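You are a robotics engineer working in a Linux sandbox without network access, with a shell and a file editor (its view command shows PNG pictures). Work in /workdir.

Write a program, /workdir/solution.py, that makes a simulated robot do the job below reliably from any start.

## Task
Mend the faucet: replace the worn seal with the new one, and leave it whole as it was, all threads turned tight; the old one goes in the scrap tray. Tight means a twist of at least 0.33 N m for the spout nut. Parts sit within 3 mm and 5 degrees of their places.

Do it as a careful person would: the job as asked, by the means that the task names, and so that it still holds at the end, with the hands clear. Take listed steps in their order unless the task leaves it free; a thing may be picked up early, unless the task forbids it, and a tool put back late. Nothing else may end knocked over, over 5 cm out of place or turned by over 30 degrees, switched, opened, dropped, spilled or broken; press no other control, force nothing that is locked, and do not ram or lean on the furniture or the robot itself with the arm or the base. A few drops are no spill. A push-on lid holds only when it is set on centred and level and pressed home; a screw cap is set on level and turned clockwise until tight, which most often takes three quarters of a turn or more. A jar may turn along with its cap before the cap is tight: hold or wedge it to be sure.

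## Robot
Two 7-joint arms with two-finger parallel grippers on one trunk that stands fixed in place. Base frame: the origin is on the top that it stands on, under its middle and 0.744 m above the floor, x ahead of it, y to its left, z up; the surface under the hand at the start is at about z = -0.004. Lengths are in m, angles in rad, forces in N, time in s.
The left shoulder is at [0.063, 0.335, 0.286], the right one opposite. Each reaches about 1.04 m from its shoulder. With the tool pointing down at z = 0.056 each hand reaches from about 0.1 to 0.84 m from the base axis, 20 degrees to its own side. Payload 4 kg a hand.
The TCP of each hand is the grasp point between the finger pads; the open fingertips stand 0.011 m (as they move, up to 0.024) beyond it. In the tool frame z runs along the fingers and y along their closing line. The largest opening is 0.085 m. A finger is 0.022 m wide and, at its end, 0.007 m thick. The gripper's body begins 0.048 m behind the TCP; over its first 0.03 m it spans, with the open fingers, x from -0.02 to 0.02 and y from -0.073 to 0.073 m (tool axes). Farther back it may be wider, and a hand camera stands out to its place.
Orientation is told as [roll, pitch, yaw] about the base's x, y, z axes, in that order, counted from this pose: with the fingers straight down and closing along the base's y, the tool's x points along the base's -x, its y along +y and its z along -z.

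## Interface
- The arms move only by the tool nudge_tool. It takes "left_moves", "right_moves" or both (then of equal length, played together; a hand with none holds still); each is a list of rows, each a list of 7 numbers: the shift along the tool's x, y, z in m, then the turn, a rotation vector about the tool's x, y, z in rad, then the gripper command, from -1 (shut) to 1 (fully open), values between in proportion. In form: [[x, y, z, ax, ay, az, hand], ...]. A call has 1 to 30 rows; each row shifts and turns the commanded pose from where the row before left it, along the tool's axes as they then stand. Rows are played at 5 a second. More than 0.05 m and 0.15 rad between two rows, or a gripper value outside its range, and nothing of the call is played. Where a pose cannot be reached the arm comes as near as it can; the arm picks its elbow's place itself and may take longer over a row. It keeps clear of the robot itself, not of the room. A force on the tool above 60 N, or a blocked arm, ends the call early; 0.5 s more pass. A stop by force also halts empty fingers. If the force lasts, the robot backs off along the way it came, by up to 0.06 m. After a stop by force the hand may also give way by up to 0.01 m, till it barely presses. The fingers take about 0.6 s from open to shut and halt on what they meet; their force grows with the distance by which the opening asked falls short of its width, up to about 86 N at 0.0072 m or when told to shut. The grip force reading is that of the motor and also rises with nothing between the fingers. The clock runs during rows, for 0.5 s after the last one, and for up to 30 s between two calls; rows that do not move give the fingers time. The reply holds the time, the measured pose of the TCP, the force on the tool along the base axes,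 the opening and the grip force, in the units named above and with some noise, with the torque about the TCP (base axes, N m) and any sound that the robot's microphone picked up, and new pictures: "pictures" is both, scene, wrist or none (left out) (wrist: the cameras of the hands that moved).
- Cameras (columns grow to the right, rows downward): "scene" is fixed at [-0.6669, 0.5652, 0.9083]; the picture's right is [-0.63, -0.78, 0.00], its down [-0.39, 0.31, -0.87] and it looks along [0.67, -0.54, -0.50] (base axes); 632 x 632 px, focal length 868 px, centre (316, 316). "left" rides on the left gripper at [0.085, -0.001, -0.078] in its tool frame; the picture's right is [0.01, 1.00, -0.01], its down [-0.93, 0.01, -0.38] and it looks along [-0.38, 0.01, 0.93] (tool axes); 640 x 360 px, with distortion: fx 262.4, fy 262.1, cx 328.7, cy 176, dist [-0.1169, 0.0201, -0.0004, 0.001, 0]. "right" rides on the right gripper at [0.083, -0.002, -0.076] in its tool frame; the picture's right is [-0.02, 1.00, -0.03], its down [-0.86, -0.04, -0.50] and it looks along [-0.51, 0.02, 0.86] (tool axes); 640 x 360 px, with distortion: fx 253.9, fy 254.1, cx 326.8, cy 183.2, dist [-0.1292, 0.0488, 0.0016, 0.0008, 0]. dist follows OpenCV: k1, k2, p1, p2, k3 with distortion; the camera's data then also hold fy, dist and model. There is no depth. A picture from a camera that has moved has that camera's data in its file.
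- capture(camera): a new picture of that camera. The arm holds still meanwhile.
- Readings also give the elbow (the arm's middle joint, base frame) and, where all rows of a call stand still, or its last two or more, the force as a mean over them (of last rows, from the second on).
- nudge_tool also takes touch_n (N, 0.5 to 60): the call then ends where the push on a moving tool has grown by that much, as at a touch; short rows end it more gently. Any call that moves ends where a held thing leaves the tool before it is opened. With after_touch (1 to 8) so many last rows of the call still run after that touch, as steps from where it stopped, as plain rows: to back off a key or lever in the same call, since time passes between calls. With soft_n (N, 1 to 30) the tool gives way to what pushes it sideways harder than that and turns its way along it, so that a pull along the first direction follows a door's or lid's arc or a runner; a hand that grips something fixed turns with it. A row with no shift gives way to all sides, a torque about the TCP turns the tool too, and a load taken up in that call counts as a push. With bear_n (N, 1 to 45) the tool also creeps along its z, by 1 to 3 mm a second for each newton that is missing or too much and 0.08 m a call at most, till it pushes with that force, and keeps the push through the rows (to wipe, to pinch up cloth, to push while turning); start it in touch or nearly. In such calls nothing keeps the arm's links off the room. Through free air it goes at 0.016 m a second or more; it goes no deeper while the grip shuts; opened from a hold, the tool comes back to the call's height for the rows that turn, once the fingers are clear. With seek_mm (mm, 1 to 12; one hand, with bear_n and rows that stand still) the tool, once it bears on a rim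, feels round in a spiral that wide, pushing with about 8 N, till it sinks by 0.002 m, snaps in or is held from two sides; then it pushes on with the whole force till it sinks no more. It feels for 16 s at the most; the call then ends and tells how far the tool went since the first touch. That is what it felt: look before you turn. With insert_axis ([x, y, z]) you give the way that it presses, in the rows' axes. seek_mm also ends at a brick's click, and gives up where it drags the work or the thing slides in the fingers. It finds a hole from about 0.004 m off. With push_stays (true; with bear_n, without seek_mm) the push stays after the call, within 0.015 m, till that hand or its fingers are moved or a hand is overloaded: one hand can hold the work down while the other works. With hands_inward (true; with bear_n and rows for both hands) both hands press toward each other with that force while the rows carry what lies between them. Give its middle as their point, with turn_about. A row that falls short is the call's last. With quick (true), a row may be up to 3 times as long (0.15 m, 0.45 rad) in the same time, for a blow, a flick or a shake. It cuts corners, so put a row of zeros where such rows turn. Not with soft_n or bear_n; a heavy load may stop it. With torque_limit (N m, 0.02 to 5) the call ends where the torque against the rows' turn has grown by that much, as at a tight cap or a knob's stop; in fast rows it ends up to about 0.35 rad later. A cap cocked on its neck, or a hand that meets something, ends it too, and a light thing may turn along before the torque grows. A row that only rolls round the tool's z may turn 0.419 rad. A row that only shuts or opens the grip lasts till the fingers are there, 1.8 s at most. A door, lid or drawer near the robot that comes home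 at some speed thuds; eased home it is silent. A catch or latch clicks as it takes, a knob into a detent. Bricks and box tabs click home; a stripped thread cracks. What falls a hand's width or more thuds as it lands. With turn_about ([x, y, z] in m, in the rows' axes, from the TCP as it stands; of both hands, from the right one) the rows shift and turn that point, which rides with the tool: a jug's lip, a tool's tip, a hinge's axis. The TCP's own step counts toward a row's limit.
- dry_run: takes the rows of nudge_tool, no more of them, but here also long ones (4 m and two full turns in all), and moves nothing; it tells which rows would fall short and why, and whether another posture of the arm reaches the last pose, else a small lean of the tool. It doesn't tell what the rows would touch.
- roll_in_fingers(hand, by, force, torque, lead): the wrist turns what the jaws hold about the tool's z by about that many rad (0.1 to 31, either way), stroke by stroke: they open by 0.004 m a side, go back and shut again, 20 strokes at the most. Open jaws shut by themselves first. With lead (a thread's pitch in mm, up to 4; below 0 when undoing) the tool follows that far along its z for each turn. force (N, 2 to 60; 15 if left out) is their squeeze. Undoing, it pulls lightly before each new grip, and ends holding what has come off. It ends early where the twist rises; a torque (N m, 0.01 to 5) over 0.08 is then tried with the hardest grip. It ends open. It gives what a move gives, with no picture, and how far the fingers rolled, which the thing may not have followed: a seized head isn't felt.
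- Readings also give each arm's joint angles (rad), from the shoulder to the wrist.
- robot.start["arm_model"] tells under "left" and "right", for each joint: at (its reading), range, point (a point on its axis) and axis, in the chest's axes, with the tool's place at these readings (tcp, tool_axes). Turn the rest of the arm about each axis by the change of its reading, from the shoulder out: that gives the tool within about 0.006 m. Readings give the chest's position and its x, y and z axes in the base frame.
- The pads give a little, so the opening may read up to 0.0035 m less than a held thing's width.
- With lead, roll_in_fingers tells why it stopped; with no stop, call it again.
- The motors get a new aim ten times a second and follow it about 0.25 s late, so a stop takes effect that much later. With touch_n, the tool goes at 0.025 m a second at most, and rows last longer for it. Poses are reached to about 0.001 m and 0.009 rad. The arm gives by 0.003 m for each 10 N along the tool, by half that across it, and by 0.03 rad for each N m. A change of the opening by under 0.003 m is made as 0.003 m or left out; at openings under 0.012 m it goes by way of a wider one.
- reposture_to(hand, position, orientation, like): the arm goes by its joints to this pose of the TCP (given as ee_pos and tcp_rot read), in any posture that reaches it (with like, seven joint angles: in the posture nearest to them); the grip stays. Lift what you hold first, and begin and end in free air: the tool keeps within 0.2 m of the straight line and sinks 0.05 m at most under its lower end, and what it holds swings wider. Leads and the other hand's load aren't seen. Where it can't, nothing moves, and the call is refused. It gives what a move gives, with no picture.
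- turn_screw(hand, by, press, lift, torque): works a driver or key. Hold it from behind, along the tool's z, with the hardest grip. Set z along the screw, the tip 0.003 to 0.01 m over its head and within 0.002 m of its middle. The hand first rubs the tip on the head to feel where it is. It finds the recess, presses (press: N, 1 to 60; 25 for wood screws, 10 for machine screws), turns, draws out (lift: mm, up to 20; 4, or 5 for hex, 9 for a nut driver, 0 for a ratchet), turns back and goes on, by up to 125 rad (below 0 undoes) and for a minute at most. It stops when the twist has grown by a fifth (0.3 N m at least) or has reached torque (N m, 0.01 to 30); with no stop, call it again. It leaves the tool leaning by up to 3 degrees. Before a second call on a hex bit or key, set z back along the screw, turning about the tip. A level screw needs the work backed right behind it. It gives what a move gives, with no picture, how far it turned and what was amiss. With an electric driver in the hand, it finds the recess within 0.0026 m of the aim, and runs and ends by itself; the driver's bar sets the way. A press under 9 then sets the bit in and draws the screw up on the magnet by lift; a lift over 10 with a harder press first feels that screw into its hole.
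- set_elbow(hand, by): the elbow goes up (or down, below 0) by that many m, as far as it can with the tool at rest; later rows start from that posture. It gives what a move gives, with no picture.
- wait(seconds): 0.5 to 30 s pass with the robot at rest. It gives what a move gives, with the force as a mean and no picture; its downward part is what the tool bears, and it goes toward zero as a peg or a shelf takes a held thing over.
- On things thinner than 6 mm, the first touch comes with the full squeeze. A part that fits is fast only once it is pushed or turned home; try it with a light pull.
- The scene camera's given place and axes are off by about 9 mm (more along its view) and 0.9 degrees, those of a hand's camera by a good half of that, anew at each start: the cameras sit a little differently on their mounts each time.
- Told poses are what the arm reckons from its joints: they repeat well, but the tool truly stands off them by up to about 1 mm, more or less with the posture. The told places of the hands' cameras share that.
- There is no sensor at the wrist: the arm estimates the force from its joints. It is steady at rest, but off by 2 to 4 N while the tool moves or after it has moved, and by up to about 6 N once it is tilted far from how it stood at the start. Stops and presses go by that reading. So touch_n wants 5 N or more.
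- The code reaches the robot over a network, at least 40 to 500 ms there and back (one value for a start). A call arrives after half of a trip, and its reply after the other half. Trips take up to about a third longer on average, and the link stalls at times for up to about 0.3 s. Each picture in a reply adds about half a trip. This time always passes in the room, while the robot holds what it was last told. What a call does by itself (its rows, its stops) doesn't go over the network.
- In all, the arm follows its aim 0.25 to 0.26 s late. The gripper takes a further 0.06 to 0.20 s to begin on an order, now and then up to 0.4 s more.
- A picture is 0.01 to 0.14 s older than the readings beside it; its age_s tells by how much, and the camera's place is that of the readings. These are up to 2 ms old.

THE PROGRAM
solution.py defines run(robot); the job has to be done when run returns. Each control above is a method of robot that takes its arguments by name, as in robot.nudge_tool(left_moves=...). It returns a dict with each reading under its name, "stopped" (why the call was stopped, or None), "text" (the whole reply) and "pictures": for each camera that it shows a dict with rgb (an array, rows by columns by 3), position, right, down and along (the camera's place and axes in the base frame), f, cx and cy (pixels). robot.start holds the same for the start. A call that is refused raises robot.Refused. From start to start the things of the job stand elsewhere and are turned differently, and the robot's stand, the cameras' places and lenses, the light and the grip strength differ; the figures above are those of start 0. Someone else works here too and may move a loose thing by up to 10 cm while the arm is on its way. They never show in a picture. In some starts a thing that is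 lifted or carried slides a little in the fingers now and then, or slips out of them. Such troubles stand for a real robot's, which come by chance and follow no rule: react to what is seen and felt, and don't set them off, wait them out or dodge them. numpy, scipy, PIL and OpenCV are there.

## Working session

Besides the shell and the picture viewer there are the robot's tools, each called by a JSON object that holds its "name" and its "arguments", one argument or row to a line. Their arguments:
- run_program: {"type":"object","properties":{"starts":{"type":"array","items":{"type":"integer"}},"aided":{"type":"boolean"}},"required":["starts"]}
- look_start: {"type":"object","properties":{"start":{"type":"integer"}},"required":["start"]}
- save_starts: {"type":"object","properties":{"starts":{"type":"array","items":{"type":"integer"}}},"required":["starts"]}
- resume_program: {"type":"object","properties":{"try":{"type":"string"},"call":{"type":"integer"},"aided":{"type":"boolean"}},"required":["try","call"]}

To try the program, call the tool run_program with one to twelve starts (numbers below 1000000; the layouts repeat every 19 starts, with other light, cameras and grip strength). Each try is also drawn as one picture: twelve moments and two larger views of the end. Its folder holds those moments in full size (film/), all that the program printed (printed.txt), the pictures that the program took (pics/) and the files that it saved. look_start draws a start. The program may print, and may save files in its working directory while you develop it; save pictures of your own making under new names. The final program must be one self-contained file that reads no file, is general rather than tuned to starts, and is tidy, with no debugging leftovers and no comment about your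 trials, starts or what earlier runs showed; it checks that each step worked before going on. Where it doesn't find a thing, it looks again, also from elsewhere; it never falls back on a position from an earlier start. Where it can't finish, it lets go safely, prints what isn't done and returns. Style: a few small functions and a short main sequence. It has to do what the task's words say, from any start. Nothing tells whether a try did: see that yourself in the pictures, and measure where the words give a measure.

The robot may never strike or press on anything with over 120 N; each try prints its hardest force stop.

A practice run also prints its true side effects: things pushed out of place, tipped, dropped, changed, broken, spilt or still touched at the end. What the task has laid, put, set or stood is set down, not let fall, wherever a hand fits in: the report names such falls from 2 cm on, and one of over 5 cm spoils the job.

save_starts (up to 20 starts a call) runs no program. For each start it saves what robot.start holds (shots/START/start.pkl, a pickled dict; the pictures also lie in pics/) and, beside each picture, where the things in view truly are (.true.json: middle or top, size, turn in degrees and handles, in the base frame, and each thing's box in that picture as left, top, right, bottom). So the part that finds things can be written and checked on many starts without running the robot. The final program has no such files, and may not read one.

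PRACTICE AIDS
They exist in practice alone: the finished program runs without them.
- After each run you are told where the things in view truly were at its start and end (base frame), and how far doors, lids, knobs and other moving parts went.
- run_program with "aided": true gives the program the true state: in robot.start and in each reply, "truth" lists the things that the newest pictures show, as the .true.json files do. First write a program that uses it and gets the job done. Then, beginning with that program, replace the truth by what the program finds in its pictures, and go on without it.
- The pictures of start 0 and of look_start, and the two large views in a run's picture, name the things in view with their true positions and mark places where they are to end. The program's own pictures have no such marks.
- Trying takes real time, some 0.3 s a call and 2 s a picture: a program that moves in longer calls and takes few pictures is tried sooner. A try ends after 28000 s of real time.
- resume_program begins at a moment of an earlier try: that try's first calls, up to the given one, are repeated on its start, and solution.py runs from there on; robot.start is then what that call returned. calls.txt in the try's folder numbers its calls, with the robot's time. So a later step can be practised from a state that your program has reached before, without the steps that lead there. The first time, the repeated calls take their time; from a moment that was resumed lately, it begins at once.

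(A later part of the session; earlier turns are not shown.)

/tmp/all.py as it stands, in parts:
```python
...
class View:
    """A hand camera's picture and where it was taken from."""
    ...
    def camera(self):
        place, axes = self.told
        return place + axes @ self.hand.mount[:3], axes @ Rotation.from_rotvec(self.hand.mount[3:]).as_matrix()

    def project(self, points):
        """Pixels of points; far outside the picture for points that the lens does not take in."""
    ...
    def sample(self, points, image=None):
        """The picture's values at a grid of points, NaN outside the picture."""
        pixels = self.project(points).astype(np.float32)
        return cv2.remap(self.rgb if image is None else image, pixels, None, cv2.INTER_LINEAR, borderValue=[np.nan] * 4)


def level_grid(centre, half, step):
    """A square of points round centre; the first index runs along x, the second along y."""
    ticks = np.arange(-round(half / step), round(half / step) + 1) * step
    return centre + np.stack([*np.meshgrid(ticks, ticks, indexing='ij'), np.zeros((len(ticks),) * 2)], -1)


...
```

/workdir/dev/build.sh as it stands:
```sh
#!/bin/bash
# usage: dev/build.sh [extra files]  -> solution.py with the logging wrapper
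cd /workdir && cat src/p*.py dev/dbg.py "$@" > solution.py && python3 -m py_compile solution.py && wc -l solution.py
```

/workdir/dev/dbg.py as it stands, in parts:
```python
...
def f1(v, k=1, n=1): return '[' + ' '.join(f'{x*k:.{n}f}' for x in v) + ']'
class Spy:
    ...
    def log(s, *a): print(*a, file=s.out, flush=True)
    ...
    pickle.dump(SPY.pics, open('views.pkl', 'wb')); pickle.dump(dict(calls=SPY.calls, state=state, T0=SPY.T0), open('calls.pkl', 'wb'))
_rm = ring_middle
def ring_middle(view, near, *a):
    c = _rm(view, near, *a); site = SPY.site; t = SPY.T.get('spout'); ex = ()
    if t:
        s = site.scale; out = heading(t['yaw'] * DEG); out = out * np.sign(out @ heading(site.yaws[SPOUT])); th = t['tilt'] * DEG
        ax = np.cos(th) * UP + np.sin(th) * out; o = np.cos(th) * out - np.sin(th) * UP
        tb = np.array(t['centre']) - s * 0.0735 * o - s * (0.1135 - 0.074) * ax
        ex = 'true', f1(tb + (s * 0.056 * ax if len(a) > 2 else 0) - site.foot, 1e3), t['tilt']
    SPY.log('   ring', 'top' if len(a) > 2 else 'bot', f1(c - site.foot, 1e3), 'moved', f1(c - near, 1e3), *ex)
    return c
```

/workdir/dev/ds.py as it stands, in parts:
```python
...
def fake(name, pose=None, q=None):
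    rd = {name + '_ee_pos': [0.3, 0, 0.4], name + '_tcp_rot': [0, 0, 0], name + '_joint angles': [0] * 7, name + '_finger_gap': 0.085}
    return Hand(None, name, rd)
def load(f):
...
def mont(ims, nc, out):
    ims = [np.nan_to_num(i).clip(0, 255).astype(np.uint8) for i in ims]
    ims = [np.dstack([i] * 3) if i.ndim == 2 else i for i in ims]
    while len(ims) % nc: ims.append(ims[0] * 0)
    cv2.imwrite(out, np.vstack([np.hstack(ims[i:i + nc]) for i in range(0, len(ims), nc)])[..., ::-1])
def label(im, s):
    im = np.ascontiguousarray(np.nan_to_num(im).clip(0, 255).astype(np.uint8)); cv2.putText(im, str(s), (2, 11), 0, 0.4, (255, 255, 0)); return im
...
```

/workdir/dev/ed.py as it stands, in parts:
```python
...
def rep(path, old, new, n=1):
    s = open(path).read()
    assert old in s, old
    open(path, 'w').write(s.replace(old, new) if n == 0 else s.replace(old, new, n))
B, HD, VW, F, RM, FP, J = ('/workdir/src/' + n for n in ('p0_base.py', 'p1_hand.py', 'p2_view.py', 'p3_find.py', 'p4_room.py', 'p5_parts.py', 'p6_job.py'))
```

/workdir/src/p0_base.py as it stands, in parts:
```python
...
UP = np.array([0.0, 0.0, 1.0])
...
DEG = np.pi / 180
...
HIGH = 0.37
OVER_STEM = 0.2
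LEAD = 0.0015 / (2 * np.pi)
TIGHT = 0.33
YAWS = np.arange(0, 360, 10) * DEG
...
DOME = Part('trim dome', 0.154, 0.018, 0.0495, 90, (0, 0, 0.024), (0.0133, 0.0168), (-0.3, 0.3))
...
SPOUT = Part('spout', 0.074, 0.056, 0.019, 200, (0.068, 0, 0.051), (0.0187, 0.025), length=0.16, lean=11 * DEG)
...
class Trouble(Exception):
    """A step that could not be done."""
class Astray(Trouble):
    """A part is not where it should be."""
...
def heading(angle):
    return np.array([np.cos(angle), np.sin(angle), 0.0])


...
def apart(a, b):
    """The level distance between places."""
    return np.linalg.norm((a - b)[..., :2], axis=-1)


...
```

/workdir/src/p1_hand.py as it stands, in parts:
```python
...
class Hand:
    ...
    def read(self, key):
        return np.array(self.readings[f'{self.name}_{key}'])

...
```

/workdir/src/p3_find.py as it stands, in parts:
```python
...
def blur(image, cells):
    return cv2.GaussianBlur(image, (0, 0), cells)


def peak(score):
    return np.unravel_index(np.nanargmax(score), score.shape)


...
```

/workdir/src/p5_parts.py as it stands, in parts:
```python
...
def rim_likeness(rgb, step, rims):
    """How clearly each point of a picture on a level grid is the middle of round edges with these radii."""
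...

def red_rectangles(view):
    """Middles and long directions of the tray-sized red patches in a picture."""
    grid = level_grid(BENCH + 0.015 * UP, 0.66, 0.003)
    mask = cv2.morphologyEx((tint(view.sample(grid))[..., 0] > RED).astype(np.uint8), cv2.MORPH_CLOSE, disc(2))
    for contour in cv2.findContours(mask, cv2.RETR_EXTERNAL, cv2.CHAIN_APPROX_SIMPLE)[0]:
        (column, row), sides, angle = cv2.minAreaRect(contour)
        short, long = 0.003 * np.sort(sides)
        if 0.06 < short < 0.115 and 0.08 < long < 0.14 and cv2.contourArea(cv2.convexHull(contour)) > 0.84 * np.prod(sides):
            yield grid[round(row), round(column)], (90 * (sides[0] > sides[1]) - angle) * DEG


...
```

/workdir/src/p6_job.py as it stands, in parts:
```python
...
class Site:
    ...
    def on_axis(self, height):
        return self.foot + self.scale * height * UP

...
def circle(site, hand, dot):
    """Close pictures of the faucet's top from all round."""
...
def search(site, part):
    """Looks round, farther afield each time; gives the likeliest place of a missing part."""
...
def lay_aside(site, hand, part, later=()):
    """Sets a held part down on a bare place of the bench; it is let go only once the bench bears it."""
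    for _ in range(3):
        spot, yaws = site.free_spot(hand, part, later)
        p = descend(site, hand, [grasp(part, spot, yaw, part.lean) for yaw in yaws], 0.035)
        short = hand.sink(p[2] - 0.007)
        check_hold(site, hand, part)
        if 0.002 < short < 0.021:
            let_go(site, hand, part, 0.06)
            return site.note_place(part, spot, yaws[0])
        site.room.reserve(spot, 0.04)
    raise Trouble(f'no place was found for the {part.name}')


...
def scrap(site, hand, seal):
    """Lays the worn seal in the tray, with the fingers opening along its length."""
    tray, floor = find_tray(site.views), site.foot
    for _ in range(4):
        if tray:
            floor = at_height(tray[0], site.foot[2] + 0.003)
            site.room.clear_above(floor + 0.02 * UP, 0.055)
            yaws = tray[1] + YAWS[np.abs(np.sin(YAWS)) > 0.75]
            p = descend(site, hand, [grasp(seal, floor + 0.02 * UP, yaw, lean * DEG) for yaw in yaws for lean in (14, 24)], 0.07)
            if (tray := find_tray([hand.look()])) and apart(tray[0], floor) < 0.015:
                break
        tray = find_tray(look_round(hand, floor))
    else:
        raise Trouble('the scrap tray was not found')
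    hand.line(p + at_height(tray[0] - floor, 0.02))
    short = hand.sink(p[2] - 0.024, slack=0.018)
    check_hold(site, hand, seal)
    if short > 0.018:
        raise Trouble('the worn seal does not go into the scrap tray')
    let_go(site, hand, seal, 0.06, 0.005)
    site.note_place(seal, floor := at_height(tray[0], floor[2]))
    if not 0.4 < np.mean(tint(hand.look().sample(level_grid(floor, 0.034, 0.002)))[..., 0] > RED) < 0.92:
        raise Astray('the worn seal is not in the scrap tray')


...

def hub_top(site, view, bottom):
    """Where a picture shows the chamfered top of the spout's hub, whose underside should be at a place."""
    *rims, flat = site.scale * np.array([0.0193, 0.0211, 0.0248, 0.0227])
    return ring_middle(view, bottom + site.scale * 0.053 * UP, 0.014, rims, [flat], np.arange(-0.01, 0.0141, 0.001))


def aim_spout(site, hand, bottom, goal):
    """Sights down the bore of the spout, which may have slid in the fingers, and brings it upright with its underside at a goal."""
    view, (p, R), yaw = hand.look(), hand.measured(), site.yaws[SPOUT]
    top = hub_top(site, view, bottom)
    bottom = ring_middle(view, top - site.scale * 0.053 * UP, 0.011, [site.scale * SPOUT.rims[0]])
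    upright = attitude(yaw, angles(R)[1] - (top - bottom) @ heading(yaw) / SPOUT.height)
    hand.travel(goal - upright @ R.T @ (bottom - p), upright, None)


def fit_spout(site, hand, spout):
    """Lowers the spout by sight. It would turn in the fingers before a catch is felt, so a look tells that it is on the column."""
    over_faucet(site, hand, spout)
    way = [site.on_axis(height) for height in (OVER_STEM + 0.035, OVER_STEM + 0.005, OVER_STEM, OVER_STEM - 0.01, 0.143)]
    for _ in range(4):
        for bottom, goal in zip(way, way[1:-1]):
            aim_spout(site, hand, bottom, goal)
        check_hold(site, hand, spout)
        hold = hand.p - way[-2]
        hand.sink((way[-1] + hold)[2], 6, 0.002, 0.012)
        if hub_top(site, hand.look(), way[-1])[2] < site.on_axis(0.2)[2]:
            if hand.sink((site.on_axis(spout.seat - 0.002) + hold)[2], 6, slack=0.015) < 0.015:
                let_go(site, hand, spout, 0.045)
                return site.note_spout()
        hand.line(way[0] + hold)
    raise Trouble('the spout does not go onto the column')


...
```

View /tmp/m.png

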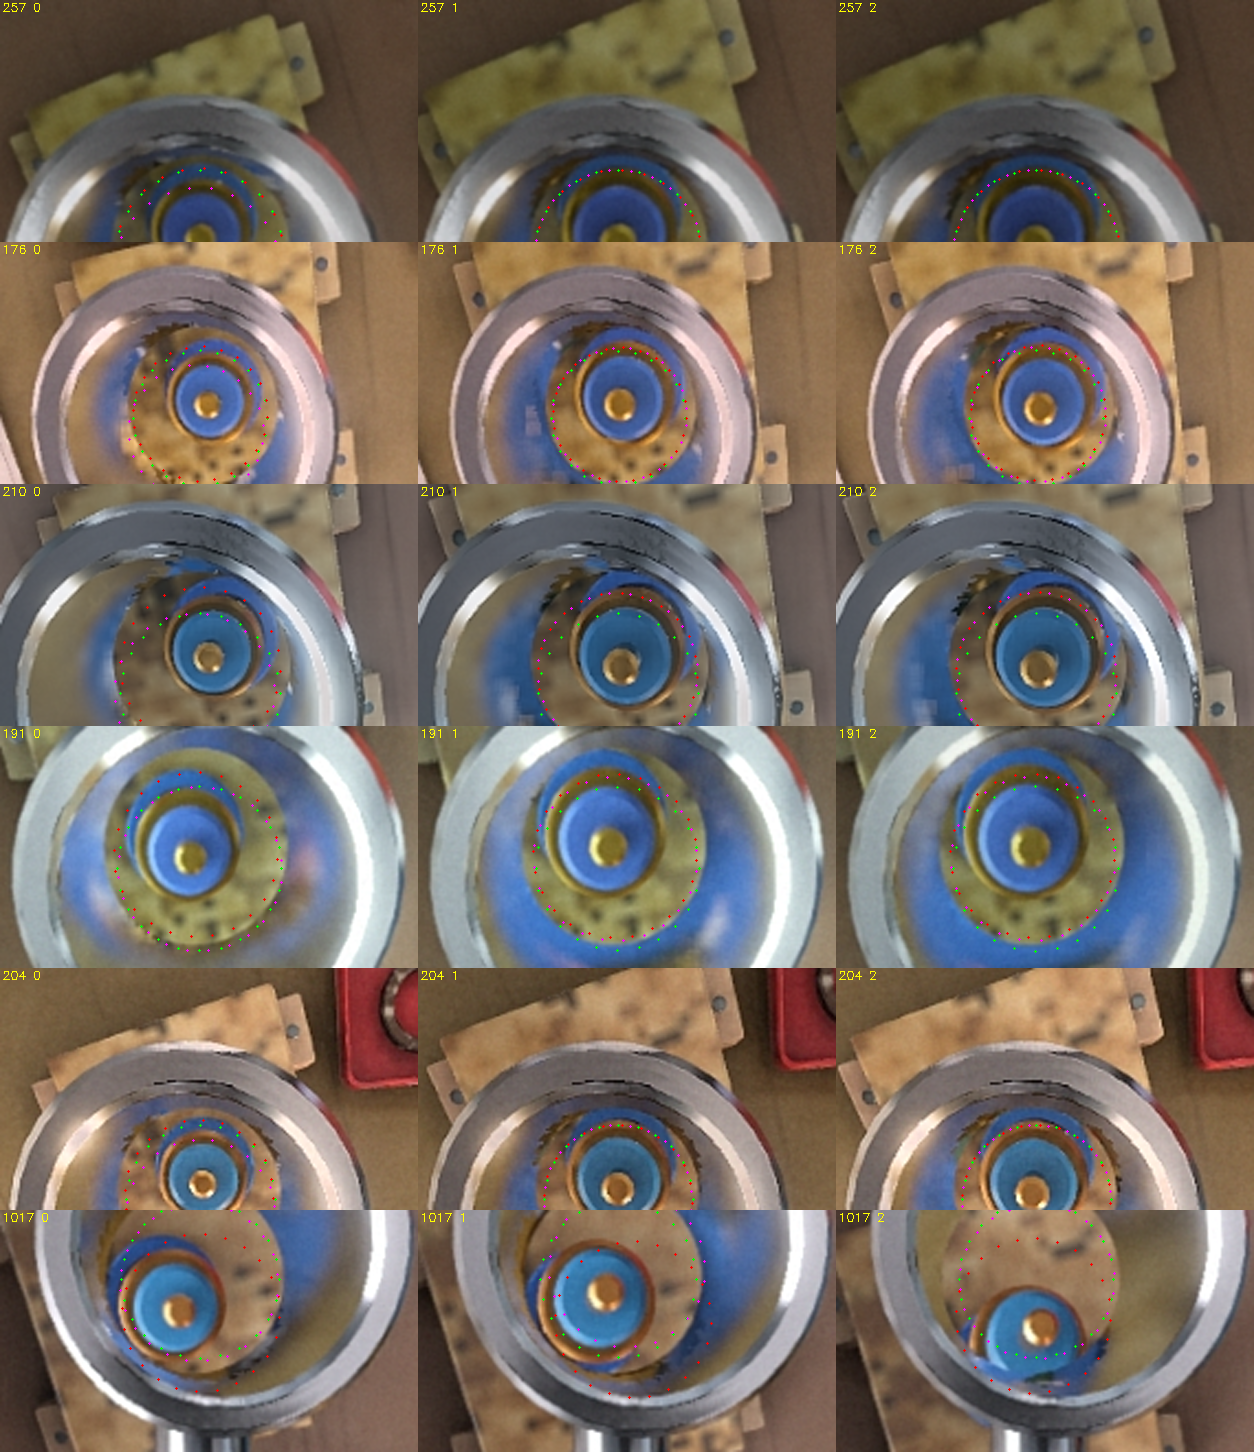

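```bash
cd /workdir && cat > dev/t38.py <<'P'
exec(open('/workdir/dev/ds.py').read())
import collections
D=pickle.load(open('/tmp/bore.pkl','rb')); step=0.0004
FOOT={}
for f in sorted(glob.glob('/workdir/runs/0[345]*/log.txt')):
    m=re.search(r"state \{'foot': array\((\[.*?\])",open(f).read()[-1500:])
    if m: FOOT[int(re.search(r'start(\d+)',f).group(1))]=np.array(eval(m.group(1)))
def rl(rgb,r,e=0.75,w=0.001,bl=0.0005,floor=1,neg=0):
    ax,ay=np.gradient(blur(np.log(rgb+20),bl/step),step,axis=(0,1))
    E=np.nan_to_num(((ax+1j*ay)**2).sum(-1)); E/=np.abs(E)**e+floor
    sp=level_grid(0,0.03,step)@[1,1j,0]; b=np.exp(-((np.abs(sp)-r)/w)**2)
    return lambda W: signal.fftconvolve(E*W,b/b.sum()*np.exp(-2j*np.angle(sp)),'same').real.clip(0)
def sharp(rgb,r,W,orders=(1,2,3),e=0.75,w=0.001):
    ax,ay=np.gradient(blur(np.log(rgb+20),0.0005/step),step,axis=(0,1))
    E=np.nan_to_num(((ax+1j*ay)**2).sum(-1)); U=E/(np.abs(E)+1e-9); M=np.abs(E)/(np.abs(E)**e+1)*W
    sp=level_grid(0,0.03,step)@[1,1j,0]; b=np.exp(-((np.abs(sp)-r)/w)**2)
    return sum(signal.fftconvolve(M*U**o,b/b.sum()*np.exp(-2j*o*np.angle(sp)),'same').real for o in orders).clip(0)
G=collections.defaultdict(list)
for d in D:
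    h=fake('left'); h.mount=d['mount']; v=View(h,d['pic']); s=d['s']; near=d['top']-s*0.053*UP; foot=FOOT[d['n']]
    g=level_grid(near,0.044,step); rgb=v.sample(g); c,_=v.camera()
    off=lambda p: apart(c+(g-c)*(p-c)[2]/(near-c)[2],p)/s
    top=off(d['top'])<0.0175; col=(off(foot+s*0.153*UP)>0.0195); seal=(off(foot+s*0.072*UP)>0.03)
    r=s*0.0187; f=rl(rgb,r); f5=rl(rgb,r,0.5); fw=rl(rgb,r,w=0.0006)
    S={'old':f(1),'top':f(top),'top col':f(top&col),'all':f(top&col&seal),'all e.5':f5(top&col&seal),'all w.6':fw(top&col&seal),'all sharp':sharp(rgb,r,top&col&seal),'topcol sharp':sharp(rgb,r,top&col),'top sharp':sharp(rgb,r,top)}
    sl=slice(110-35,110+36)
    d['S']={k:(x*(apart(g,near)<0.011))[sl,sl].copy() for k,x in S.items()}
    d['px']=v.project(g[sl,sl]); d['g']=g[sl,sl].copy(); d['mmpp']=(near-c)@v.camera()[1][:,2]/v.focal[0]*1e3
    G[d['group']].append(d)
for g in G.values():
    P=np.array([d['px'][peak(d['S'][k])] for d in g for k in ('top col','all','all sharp')]); ref=np.median(P,0)
    for d in g: d['dist']=np.linalg.norm(d['px']-ref,axis=-1)*d['mmpp']; d['ref']=ref
for k in S:
    R=sorted(((round(float((d['S'][k]*(d['dist']>2)).max()/((d['S'][k]*(d['dist']<1.2)).max()+1e-9)),2),d['n'],d['k']) for d in D),reverse=True)
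    E=np.array([d['dist'][peak(d['S'][k])] for d in D])
    print(k,'median',R[len(R)//2][0],'>0.9:',sum(r[0]>0.9 for r in R),'>1:',sum(r[0]>1 for r in R),'err>1.5:',(E>1.5).sum(),'>3:',(E>3).sum(),'med err %.2f'%np.median(E)); print('    ',R[:9])
ims=[]; K=sys.argv[1]
for d in sorted(D,key=lambda d:-d['dist'][peak(d['S'][K])])[:20]:
    h=fake('left'); h.mount=d['mount']; v=View(h,d['pic']); ref=d['g'][peak(-d['dist'])]
    im=label(v.sample(level_grid(ref,0.031,0.00025)),f"{d['n']} {d['k']}")
    for p,col in (ref,(0,255,0)),(d['g'][peak(d['S'][K])],(255,0,0)):
        for a in np.arange(0,360,15)*DEG+col[0]*0.3:
            cv2.circle(im,tuple(np.round((p-ref+heading(a)*0.0187*d['s'])[1::-1]/0.00025+124).astype(int).tolist()),1,col,-1)
    ims.append(im)
mont(ims,5,'/tmp/m.png')
P
python3 dev/t38.py all
```

```text
old median 0.81 >0.9: 32 >1: 9 err>1.5: 10 >3: 9 med err 0.32
     [(3.0, 1017, 0), (1.79, 1017, 2), (1.76, 1017, 2), (1.59, 1017, 1), (1.12, 240, 0), (1.1, 264, 0), (1.05, 227, 0), (1.04, 1017, 1), (1.01, 227, 0)]
top median 0.83 >0.9: 66 >1: 14 err>1.5: 16 >3: 12 med err 0.40
     [(1.17, 258, 0), (1.13, 210, 0), (1.11, 1017, 0), (1.11, 233, 0), (1.09, 259, 0), (1.09, 227, 0), (1.08, 257, 0), (1.07, 260, 0), (1.06, 237, 0)]
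top col median 0.72 >0.9: 9 >1: 4 err>1.5: 4 >3: 2 med err 0.19
     [(1.15, 1017, 0), (1.06, 264, 0), (1.03, 171, 0), (1.01, 240, 0), (0.96, 237, 0), (0.94, 256, 0), (0.91, 258, 0), (0.91, 255, 0), (0.91, 235, 0)]
all median 0.71 >0.9: 4 >1: 3 err>1.5: 3 >3: 2 med err 0.20
     [(1.13, 1017, 0), (1.09, 264, 0), (1.03, 240, 0), (0.91, 235, 0), (0.9, 258, 0), (0.88, 179, 2), (0.87, 255, 2), (0.87, 235, 2), (0.86, 1017, 2)]
all e.5 median 0.66 >0.9: 2 >1: 2 err>1.5: 2 >3: 1 med err 0.20
     [(1.36, 1017, 0), (1.1, 264, 0), (0.9, 235, 0), (0.89, 240, 0), (0.85, 1017, 2), (0.84, 258, 0), (0.83, 255, 2), (0.82, 232, 2), (0.82, 229, 0)]
all w.6 median 0.65 >0.9: 4 >1: 2 err>1.5: 2 >3: 1 med err 0.25
     [(1.19, 264, 0), (1.05, 1017, 0), (0.99, 240, 0), (0.92, 235, 0), (0.87, 235, 2), (0.86, 255, 2), (0.85, 228, 2), (0.85, 212, 2), (0.85, 179, 2)]
all sharp median 0.62 >0.9: 3 >1: 1 err>1.5: 1 >3: 0 med err 0.22
     [(1.1, 264, 0), (0.99, 1017, 0), (0.93, 1017, 2), (0.88, 235, 0), (0.86, 1017, 2), (0.86, 240, 0), (0.83, 218, 0), (0.82, 212, 0), (0.81, 258, 0)]
topcol sharp median 0.62 >0.9: 3 >1: 1 err>1.5: 2 >3: 1 med err 0.24
     [(1.07, 264, 0), (1.0, 1017, 0), (0.93, 1017, 2), (0.9, 171, 0), (0.89, 243, 2), (0.88, 235, 0), (0.85, 1017, 2), (0.85, 243, 1), (0.85, 240, 0)]
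top sharp median 0.7 >0.9: 7 >1: 1 err>1.5: 1 >3: 0 med err 0.30
     [(1.02, 264, 0), (0.96, 1017, 2), (0.95, 258, 0), (0.93, 1017, 2), (0.93, 227, 0), (0.92, 255, 1), (0.91, 210, 0), (0.9, 171, 0), (0.89, 260, 0)]
```

View /tmp/m.png

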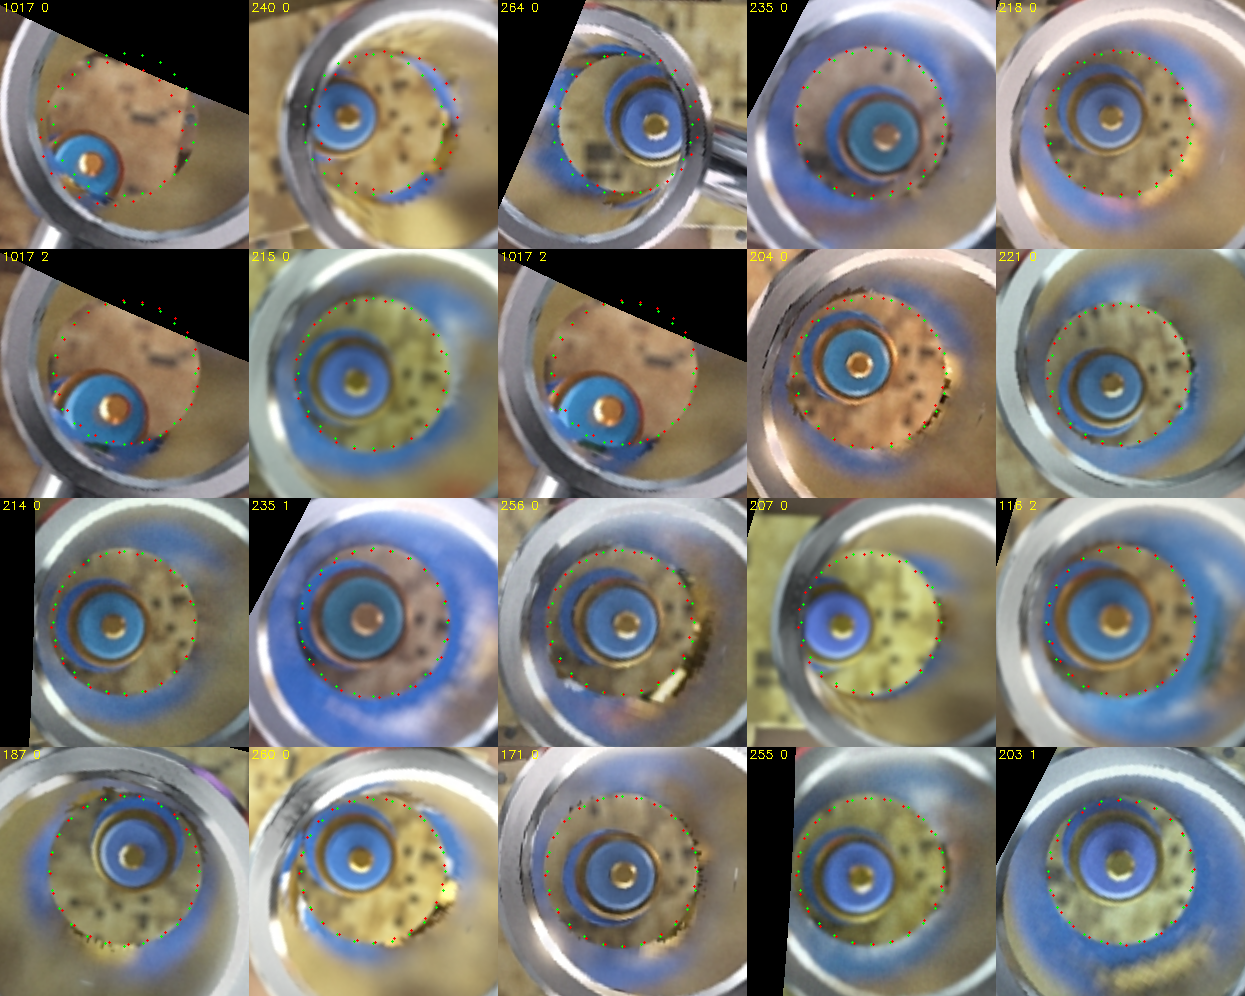

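```bash
cd /workdir && echo "pickle.dump([(d['g'][peak(-d['dist'])].copy(),FOOT[d['n']]) for d in D],open('/tmp/boreref.pkl','wb'))" >> dev/t38.py && python3 dev/t38.py all >/dev/null && cat > dev/t39.py <<'P'
exec(open('/workdir/dev/ds.py').read())
D=pickle.load(open('/tmp/bore.pkl','rb')); REF=pickle.load(open('/tmp/boreref.pkl','rb'))
import collections
RES=collections.defaultdict(list)
for d,(ref,foot) in zip(D,REF):
    h=fake('left'); h.mount=d['mount']; view=View(h,d['pic']); s=d['s']; top=d['top']
    middles=level_grid(top-s*0.053*UP,0.011,0.0004).reshape(-1,1,3)
    spokes=np.array([heading(a) for a in np.arange(0,360,3)*DEG])
    rim=middles+s*SPOUT.rims[0]*spokes; c=view.camera()[0]
    off=lambda p: apart(c+(rim-c)*(p-c)[2]/(rim[0,0]-c)[2],p)/s
    m1=(off(top)<0.0175); m2=m1&(off(foot+s*0.153*UP)>0.0195); m3=m2&(off(foot+s*0.072*UP)>0.03); m4=m1&(off(foot+s*0.11*UP)>0.026)
    e=apart(middles[:,0],ref)
    for bl in 0.8,1.3:
        light=blur(np.log(view.rgb+20),bl)
        across,along=(np.nan_to_num(np.linalg.norm(view.sample(rim+0.0004*w,light)-view.sample(rim-0.0004*w,light),axis=-1)) for w in (spokes,np.cross(spokes,UP)))
        for k in 1,2,3:
            for pw in 0.5,0.75:
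                X=(across-k*along).clip(0)**pw
                for mn,m in ('top',m1),('col',m2),('all',m3),('one',m4):
                    S=(X*m).sum(1)
                    RES[bl,k,pw,mn].append((round(float(S[e>2].max()/S[e<1.2].max()),2),d['n'],d['k'],round(float(e[S.argmax()]*1),4))) if False else RES[bl,k,pw,mn].append((round(float(S[e>0.002].max()/S[e<0.0012].max()),2),d['n'],d['k'],round(float(e[S.argmax()]*1e3),1)))
for k,R in RES.items():
    R.sort(reverse=True); E=np.array([r[3] for r in R])
    print(k,'med',R[len(R)//2][0],'>.85:',sum(r[0]>0.85 for r in R),'>1:',sum(r[0]>1 for r in R),'e>1:',(E>1).sum(),R[:3])
P
python3 dev/t39.py
```

```text
(0.8, 1, 0.5, 'top') med 0.81 >.85: 81 >1: 13 e>1: 26 [(1.14, 258, 0, 2.2), (1.1, 259, 0, 1.3), (1.1, 227, 0, 7.4)]
(0.8, 1, 0.5, 'col') med 0.69 >.85: 16 >1: 1 e>1: 6 [(1.01, 264, 0, 1.6), (0.98, 237, 0, 0.0), (0.96, 256, 0, 0.8)]
(0.8, 1, 0.5, 'all') med 0.68 >.85: 12 >1: 1 e>1: 8 [(1.02, 264, 0, 1.6), (0.97, 235, 1, 0.9), (0.97, 180, 2, 0.4)]
(0.8, 1, 0.5, 'one') med 0.68 >.85: 13 >1: 1 e>1: 6 [(1.04, 264, 0, 1.6), (1.0, 235, 1, 2.0), (0.96, 240, 0, 0.6)]
(0.8, 1, 0.75, 'top') med 0.74 >.85: 43 >1: 7 e>1: 13 [(1.08, 258, 0, 2.2), (1.05, 260, 0, 1.8), (1.05, 259, 0, 1.3)]
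(0.8, 1, 0.75, 'col') med 0.62 >.85: 8 >1: 2 e>1: 7 [(1.03, 256, 0, 2.6), (1.01, 264, 0, 1.6), (0.92, 1017, 0, 0.4)]
(0.8, 1, 0.75, 'all') med 0.61 >.85: 6 >1: 1 e>1: 8 [(1.02, 264, 0, 1.6), (0.92, 1017, 0, 0.4), (0.89, 235, 1, 0.9)]
(0.8, 1, 0.75, 'one') med 0.61 >.85: 10 >1: 1 e>1: 3 [(1.04, 264, 0, 1.6), (0.93, 1017, 0, 0.4), (0.93, 235, 1, 0.9)]
(0.8, 2, 0.5, 'top') med 0.71 >.85: 26 >1: 3 e>1: 22 [(1.05, 258, 0, 2.2), (1.01, 264, 0, 1.6), (1.01, 260, 0, 1.7)]
(0.8, 2, 0.5, 'col') med 0.62 >.85: 6 >1: 1 e>1: 14 [(1.01, 264, 0, 1.6), (0.97, 243, 1, 1.3), (0.92, 1017, 0, 0.4)]
(0.8, 2, 0.5, 'all') med 0.61 >.85: 6 >1: 1 e>1: 14 [(1.02, 264, 0, 1.6), (0.92, 1017, 0, 0.4), (0.89, 180, 2, 0.6)]
(0.8, 2, 0.5, 'one') med 0.61 >.85: 6 >1: 1 e>1: 11 [(1.02, 264, 0, 1.6), (0.95, 235, 1, 0.9), (0.93, 1017, 0, 0.4)]
(0.8, 2, 0.75, 'top') med 0.65 >.85: 15 >1: 1 e>1: 14 [(1.01, 264, 0, 1.6), (0.96, 258, 0, 0.6), (0.94, 224, 0, 0.4)]
(0.8, 2, 0.75, 'col') med 0.56 >.85: 5 >1: 1 e>1: 11 [(1.01, 264, 0, 1.6), (0.93, 1017, 0, 0.4), (0.92, 256, 0, 1.3)]
(0.8, 2, 0.75, 'all') med 0.54 >.85: 2 >1: 1 e>1: 11 [(1.01, 264, 0, 1.6), (0.93, 1017, 0, 0.4), (0.83, 235, 1, 0.9)]
(0.8, 2, 0.75, 'one') med 0.54 >.85: 3 >1: 1 e>1: 8 [(1.02, 264, 0, 1.6), (0.93, 1017, 0, 0.4), (0.9, 235, 1, 0.9)]
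(0.8, 3, 0.5, 'top') med 0.64 >.85: 16 >1: 1 e>1: 24 [(1.01, 264, 0, 1.6), (0.95, 213, 1, 1.6), (0.94, 243, 1, 1.6)]
(0.8, 3, 0.5, 'col') med 0.56 >.85: 4 >1: 1 e>1: 19 [(1.01, 264, 0, 1.6), (0.94, 243, 1, 1.6), (0.92, 215, 0, 1.2)]
(0.8, 3, 0.5, 'all') med 0.56 >.85: 4 >1: 1 e>1: 16 [(1.02, 264, 0, 1.6), (0.87, 228, 2, 0.4), (0.86, 1017, 2, 1.4)]
(0.8, 3, 0.5, 'one') med 0.56 >.85: 5 >1: 1 e>1: 13 [(1.03, 264, 0, 1.6), (0.91, 235, 1, 1.1), (0.89, 215, 0, 0.8)]
(0.8, 3, 0.75, 'top') med 0.59 >.85: 7 >1: 1 e>1: 17 [(1.01, 264, 0, 1.6), (0.94, 227, 0, 0.0), (0.92, 1017, 2, 0.9)]
(0.8, 3, 0.75, 'col') med 0.52 >.85: 3 >1: 1 e>1: 15 [(1.01, 264, 0, 1.6), (0.88, 1017, 2, 1.4), (0.88, 215, 0, 1.2)]
(0.8, 3, 0.75, 'all') med 0.49 >.85: 3 >1: 1 e>1: 15 [(1.02, 264, 0, 1.6), (0.88, 1017, 2, 1.4), (0.86, 215, 0, 1.6)]
(0.8, 3, 0.75, 'one') med 0.5 >.85: 4 >1: 1 e>1: 12 [(1.02, 264, 0, 1.6), (0.95, 1017, 2, 0.9), (0.86, 235, 1, 1.1)]
(1.3, 1, 0.5, 'top') med 0.84 >.85: 108 >1: 20 e>1: 36 [(1.17, 227, 0, 7.4), (1.14, 258, 0, 2.2), (1.14, 242, 0, 2.0)]
(1.3, 1, 0.5, 'col') med 0.73 >.85: 20 >1: 2 e>1: 8 [(1.06, 237, 0, 2.9), (1.05, 240, 0, 3.4), (0.98, 264, 0, 1.6)]
(1.3, 1, 0.5, 'all') med 0.72 >.85: 17 >1: 2 e>1: 11 [(1.05, 240, 0, 3.4), (1.01, 264, 0, 1.6), (1.0, 180, 2, 1.6)]
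(1.3, 1, 0.5, 'one') med 0.72 >.85: 19 >1: 4 e>1: 10 [(1.05, 240, 0, 3.4), (1.02, 264, 0, 1.6), (1.02, 235, 1, 1.8)]
(1.3, 1, 0.75, 'top') med 0.78 >.85: 54 >1: 7 e>1: 20 [(1.14, 260, 0, 2.0), (1.14, 227, 0, 7.4), (1.13, 242, 0, 2.0)]
(1.3, 1, 0.75, 'col') med 0.66 >.85: 12 >1: 1 e>1: 6 [(1.06, 1017, 0, 2.9), (0.99, 264, 0, 1.6), (0.96, 256, 0, 0.8)]
(1.3, 1, 0.75, 'all') med 0.66 >.85: 9 >1: 2 e>1: 9 [(1.06, 1017, 0, 2.9), (1.02, 264, 0, 1.6), (0.94, 240, 0, 0.6)]
(1.3, 1, 0.75, 'one') med 0.66 >.85: 12 >1: 2 e>1: 7 [(1.06, 1017, 0, 2.9), (1.02, 264, 0, 1.6), (0.94, 240, 0, 0.6)]
(1.3, 2, 0.5, 'top') med 0.75 >.85: 46 >1: 5 e>1: 27 [(1.07, 260, 0, 2.3), (1.05, 258, 0, 2.0), (1.05, 242, 0, 2.0)]
(1.3, 2, 0.5, 'col') med 0.67 >.85: 12 >1: 1 e>1: 11 [(1.03, 1017, 0, 2.9), (0.99, 171, 0, 0.4), (0.98, 264, 0, 1.6)]
(1.3, 2, 0.5, 'all') med 0.66 >.85: 10 >1: 2 e>1: 13 [(1.03, 1017, 0, 2.9), (1.02, 264, 0, 1.6), (0.94, 180, 2, 0.6)]
(1.3, 2, 0.5, 'one') med 0.66 >.85: 12 >1: 2 e>1: 10 [(1.03, 1017, 0, 2.9), (1.02, 264, 0, 1.6), (0.99, 171, 0, 0.4)]
(1.3, 2, 0.75, 'top') med 0.7 >.85: 27 >1: 2 e>1: 17 [(1.03, 242, 0, 2.0), (1.02, 227, 0, 7.6), (1.0, 260, 0, 1.7)]
(1.3, 2, 0.75, 'col') med 0.61 >.85: 6 >1: 1 e>1: 12 [(1.11, 1017, 0, 2.9), (0.99, 264, 0, 1.6), (0.93, 171, 0, 0.4)]
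(1.3, 2, 0.75, 'all') med 0.59 >.85: 6 >1: 2 e>1: 12 [(1.11, 1017, 0, 2.9), (1.02, 264, 0, 1.6), (0.88, 228, 2, 0.6)]
(1.3, 2, 0.75, 'one') med 0.6 >.85: 8 >1: 3 e>1: 8 [(1.11, 1017, 0, 2.9), (1.02, 264, 0, 1.6), (1.01, 1017, 2, 19.5)]
(1.3, 3, 0.5, 'top') med 0.7 >.85: 26 >1: 2 e>1: 26 [(1.1, 227, 0, 7.9), (1.02, 213, 1, 1.6), (0.99, 1017, 2, 0.8)]
(1.3, 3, 0.5, 'col') med 0.62 >.85: 8 >1: 1 e>1: 16 [(1.03, 1017, 0, 5.9), (0.99, 264, 0, 1.6), (0.95, 215, 0, 0.9)]
(1.3, 3, 0.5, 'all') med 0.6 >.85: 9 >1: 2 e>1: 14 [(1.03, 1017, 0, 5.9), (1.02, 264, 0, 1.6), (0.94, 228, 2, 0.4)]
(1.3, 3, 0.5, 'one') med 0.61 >.85: 10 >1: 3 e>1: 12 [(1.07, 1017, 2, 19.5), (1.03, 1017, 0, 5.9), (1.02, 264, 0, 1.6)]
(1.3, 3, 0.75, 'top') med 0.64 >.85: 19 >1: 2 e>1: 26 [(1.1, 227, 0, 7.4), (1.09, 1017, 2, 19.2), (0.98, 264, 0, 1.6)]
(1.3, 3, 0.75, 'col') med 0.56 >.85: 8 >1: 1 e>1: 19 [(1.07, 1017, 0, 7.7), (0.98, 264, 0, 1.6), (0.93, 1017, 2, 1.4)]
(1.3, 3, 0.75, 'all') med 0.55 >.85: 7 >1: 2 e>1: 14 [(1.07, 1017, 0, 7.7), (1.02, 264, 0, 1.6), (0.93, 1017, 2, 1.4)]
(1.3, 3, 0.75, 'one') med 0.55 >.85: 7 >1: 3 e>1: 13 [(1.12, 1017, 2, 19.1), (1.07, 1017, 0, 7.7), (1.02, 264, 0, 1.6)]
```

```bash
cd /workdir && cat dev/ed.py && python3 - <<'P'
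exec(open('dev/ed.py').read())
rep(J,'''def hub_top(site, view, bottom):
    """Where a picture shows the chamfered top of the spout's hub, whose underside should be at a place."""
    *rims, flat = site.scale * np.array([0.0193, 0.0211, 0.0248, 0.0227])
    return ring_middle(view, bottom + site.scale * 0.053 * UP, 0.014, rims, [flat], np.arange(-0.01, 0.0141, 0.001))
''','''def hub_top(site, view, bottom):
    """Where a picture shows the three edges and the plain band on top of the spout's hub, whose underside should be at a place."""
    *rims, flat = site.scale * np.array([0.0193, 0.0211, 0.0248, 0.0227])
    near = bottom + site.scale * BORE * UP
    grids = np.array([level_grid(near + rise * UP, 0.044, 0.0004) for rise in np.arange(-0.01, 0.0141, 0.001)])
    scores = [rim_likeness(rgb, 0.0004, rims) - rim_likeness(rgb, 0.0004, [flat]) / 2 for rgb in map(view.sample, grids)]
    return grids[peak(scores * (apart(grids, near) < 0.014) * (1 - 8 * np.abs(grids - near)[..., 2]))]


def hub_bottom(site, view, top):
    """Where a picture shows the lower edge of the hub's bore. The edges of its top, of the column and of the seal are left out."""
    def off_sight(p):
        eye = view.camera()[0]
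        return apart(eye + (rims - eye) * (p - eye)[2] / (near - eye)[2], p) / site.scale

    near, light = top - site.scale * BORE * UP, blur(np.log(view.rgb + 20), 0.8)
    grid, spokes = level_grid(near, 0.012, 0.0004), np.array([heading(angle) for angle in np.arange(0, 360, 3) * DEG])
    middles = grid[apart(grid, near) < 0.012]
    rims = middles[:, None] + site.scale * SPOUT.rims[0] * spokes
    across, along = (np.linalg.norm(view.sample(rims + way / 2000, light) - view.sample(rims - way / 2000, light), axis=-1)
                     for way in (spokes, np.cross(spokes, UP)))
    counts = (off_sight(top) < 0.0175) & (off_sight(site.on_axis(DOME.seat)) > 0.0195) & (off_sight(site.on_axis(SPOUT.seat)) > 0.03)
    return middles[np.nansum(counts * (across - 1.5 * along).clip(0) ** 0.75, 1).argmax()]
''')
rep(J,"ring_middle(view, top - site.scale * 0.053 * UP, 0.011, [site.scale * SPOUT.rims[0]])","hub_bottom(site, view, top)")
rep(J,'''    for _ in range(4):
        for bottom, goal in zip(way, way[1:-1]):''','''    for _ in range(3):
        for bottom, goal in zip(way, way[1:-1]):''')
rep(J,"    raise Trouble('the spout does not go onto the column')","    lay_aside(site, hand, spout)\n    raise Astray('the spout did not go onto the column')")
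rep(B,"OVER_STEM = 0.2\n","OVER_STEM = 0.2\nBORE = 0.053\n")
s=open(FP).read(); a=s.index('def ring_middle'); b=s.index('def red_rectangles'); open(FP,'w').write(s[:a]+s[b:])
s=open('dev/dbg.py').read(); a=s.index('_rm = ring_middle')
s=s[:a]+'''def _hub(f, top):
    def g(site, view, near):
        c = f(site, view, near); t = SPY.T.get('spout'); ex = ()
        if t:
            s = site.scale; out = heading(t['yaw'] * DEG); out = out * np.sign(out @ heading(site.yaws[SPOUT])); th = t['tilt'] * DEG
            ax = np.cos(th) * UP + np.sin(th) * out; o = np.cos(th) * out - np.sin(th) * UP
            tb = np.array(t['centre']) - s * 0.0735 * o - s * (0.1135 - 0.074) * ax
            ex = 'true', f1(tb + s * 0.053 * ax * top - site.foot, 1e3), t['tilt']
        SPY.log('   ring', 'top' if top else 'bot', f1(c - site.foot, 1e3), *ex)
        return c
    return g
hub_top, hub_bottom = _hub(hub_top, 1), _hub(hub_bottom, 0)
'''
open('dev/dbg.py','w').write(s)
P
cat > dev/t39.py <<'P'
exec(open('/workdir/dev/ds.py').read())
D=pickle.load(open('/tmp/bore.pkl','rb')); REF=pickle.load(open('/tmp/boreref.pkl','rb')); R=[]
import time; t=time.time()
for d,(ref,foot) in zip(D,REF):
    h=fake('left'); h.mount=d['mount']; view=View(h,d['pic']); s=d['s']
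    site=types.SimpleNamespace(scale=s,foot=foot,on_axis=lambda h: foot+s*h*UP)
    R.append((round(float(apart(hub_bottom(site,view,d['top']),ref))*1e3,1),d['n'],d['k']))
R.sort(reverse=True); print(R[:14],R[len(R)//2],(time.time()-t)/len(R)); print([r for r in R if r[1]==1017])
P
python3 dev/t39.py
```

```text
def sub(path, a, b, new):
    s = open(path).read()
    i = s.index(a); j = s.index(b, i) if b else len(s)
    open(path, 'w').write(s[:i] + new + s[j:])
def rep(path, old, new, n=1):
    s = open(path).read()
    assert old in s, old
    open(path, 'w').write(s.replace(old, new) if n == 0 else s.replace(old, new, n))
B, HD, VW, F, RM, FP, J = ('/workdir/src/' + n for n in ('p0_base.py', 'p1_hand.py', 'p2_view.py', 'p3_find.py', 'p4_room.py', 'p5_parts.py', 'p6_job.py'))
[(1.6, 264, 0), (1.4, 1017, 2), (1.3, 255, 0), (1.3, 215, 0), (1.3, 191, 0), (1.2, 255, 0), (1.2, 212, 0), (1.1, 235, 0), (0.9, 1017, 2), (0.9, 259, 0), (0.9, 252, 0), (0.9, 243, 0), (0.9, 235, 2), (0.9, 235, 1)] (0.4, 239, 2) 0.14952475977878946
[(1.4, 1017, 2), (0.9, 1017, 2), (0.6, 1017, 1), (0.4, 1017, 2), (0.4, 1017, 1), (0.4, 1017, 1), (0.4, 1017, 0), (0.4, 1017, 0), (0.0, 1017, 0)]
```

```bash
cd /workdir && cat > dev/e24.py <<'P'
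_aim = aim_spout; AIMS = []
def aim_spout(site, hand, bottom, goal):
    AIMS.append(1)
    _aim(site, hand, bottom, goal + (len(AIMS) <= 9) * 0.005 * heading(site.foot[0] * 1000))
P
dev/build.sh dev/e24.py
```

```text
1522 solution.py
```

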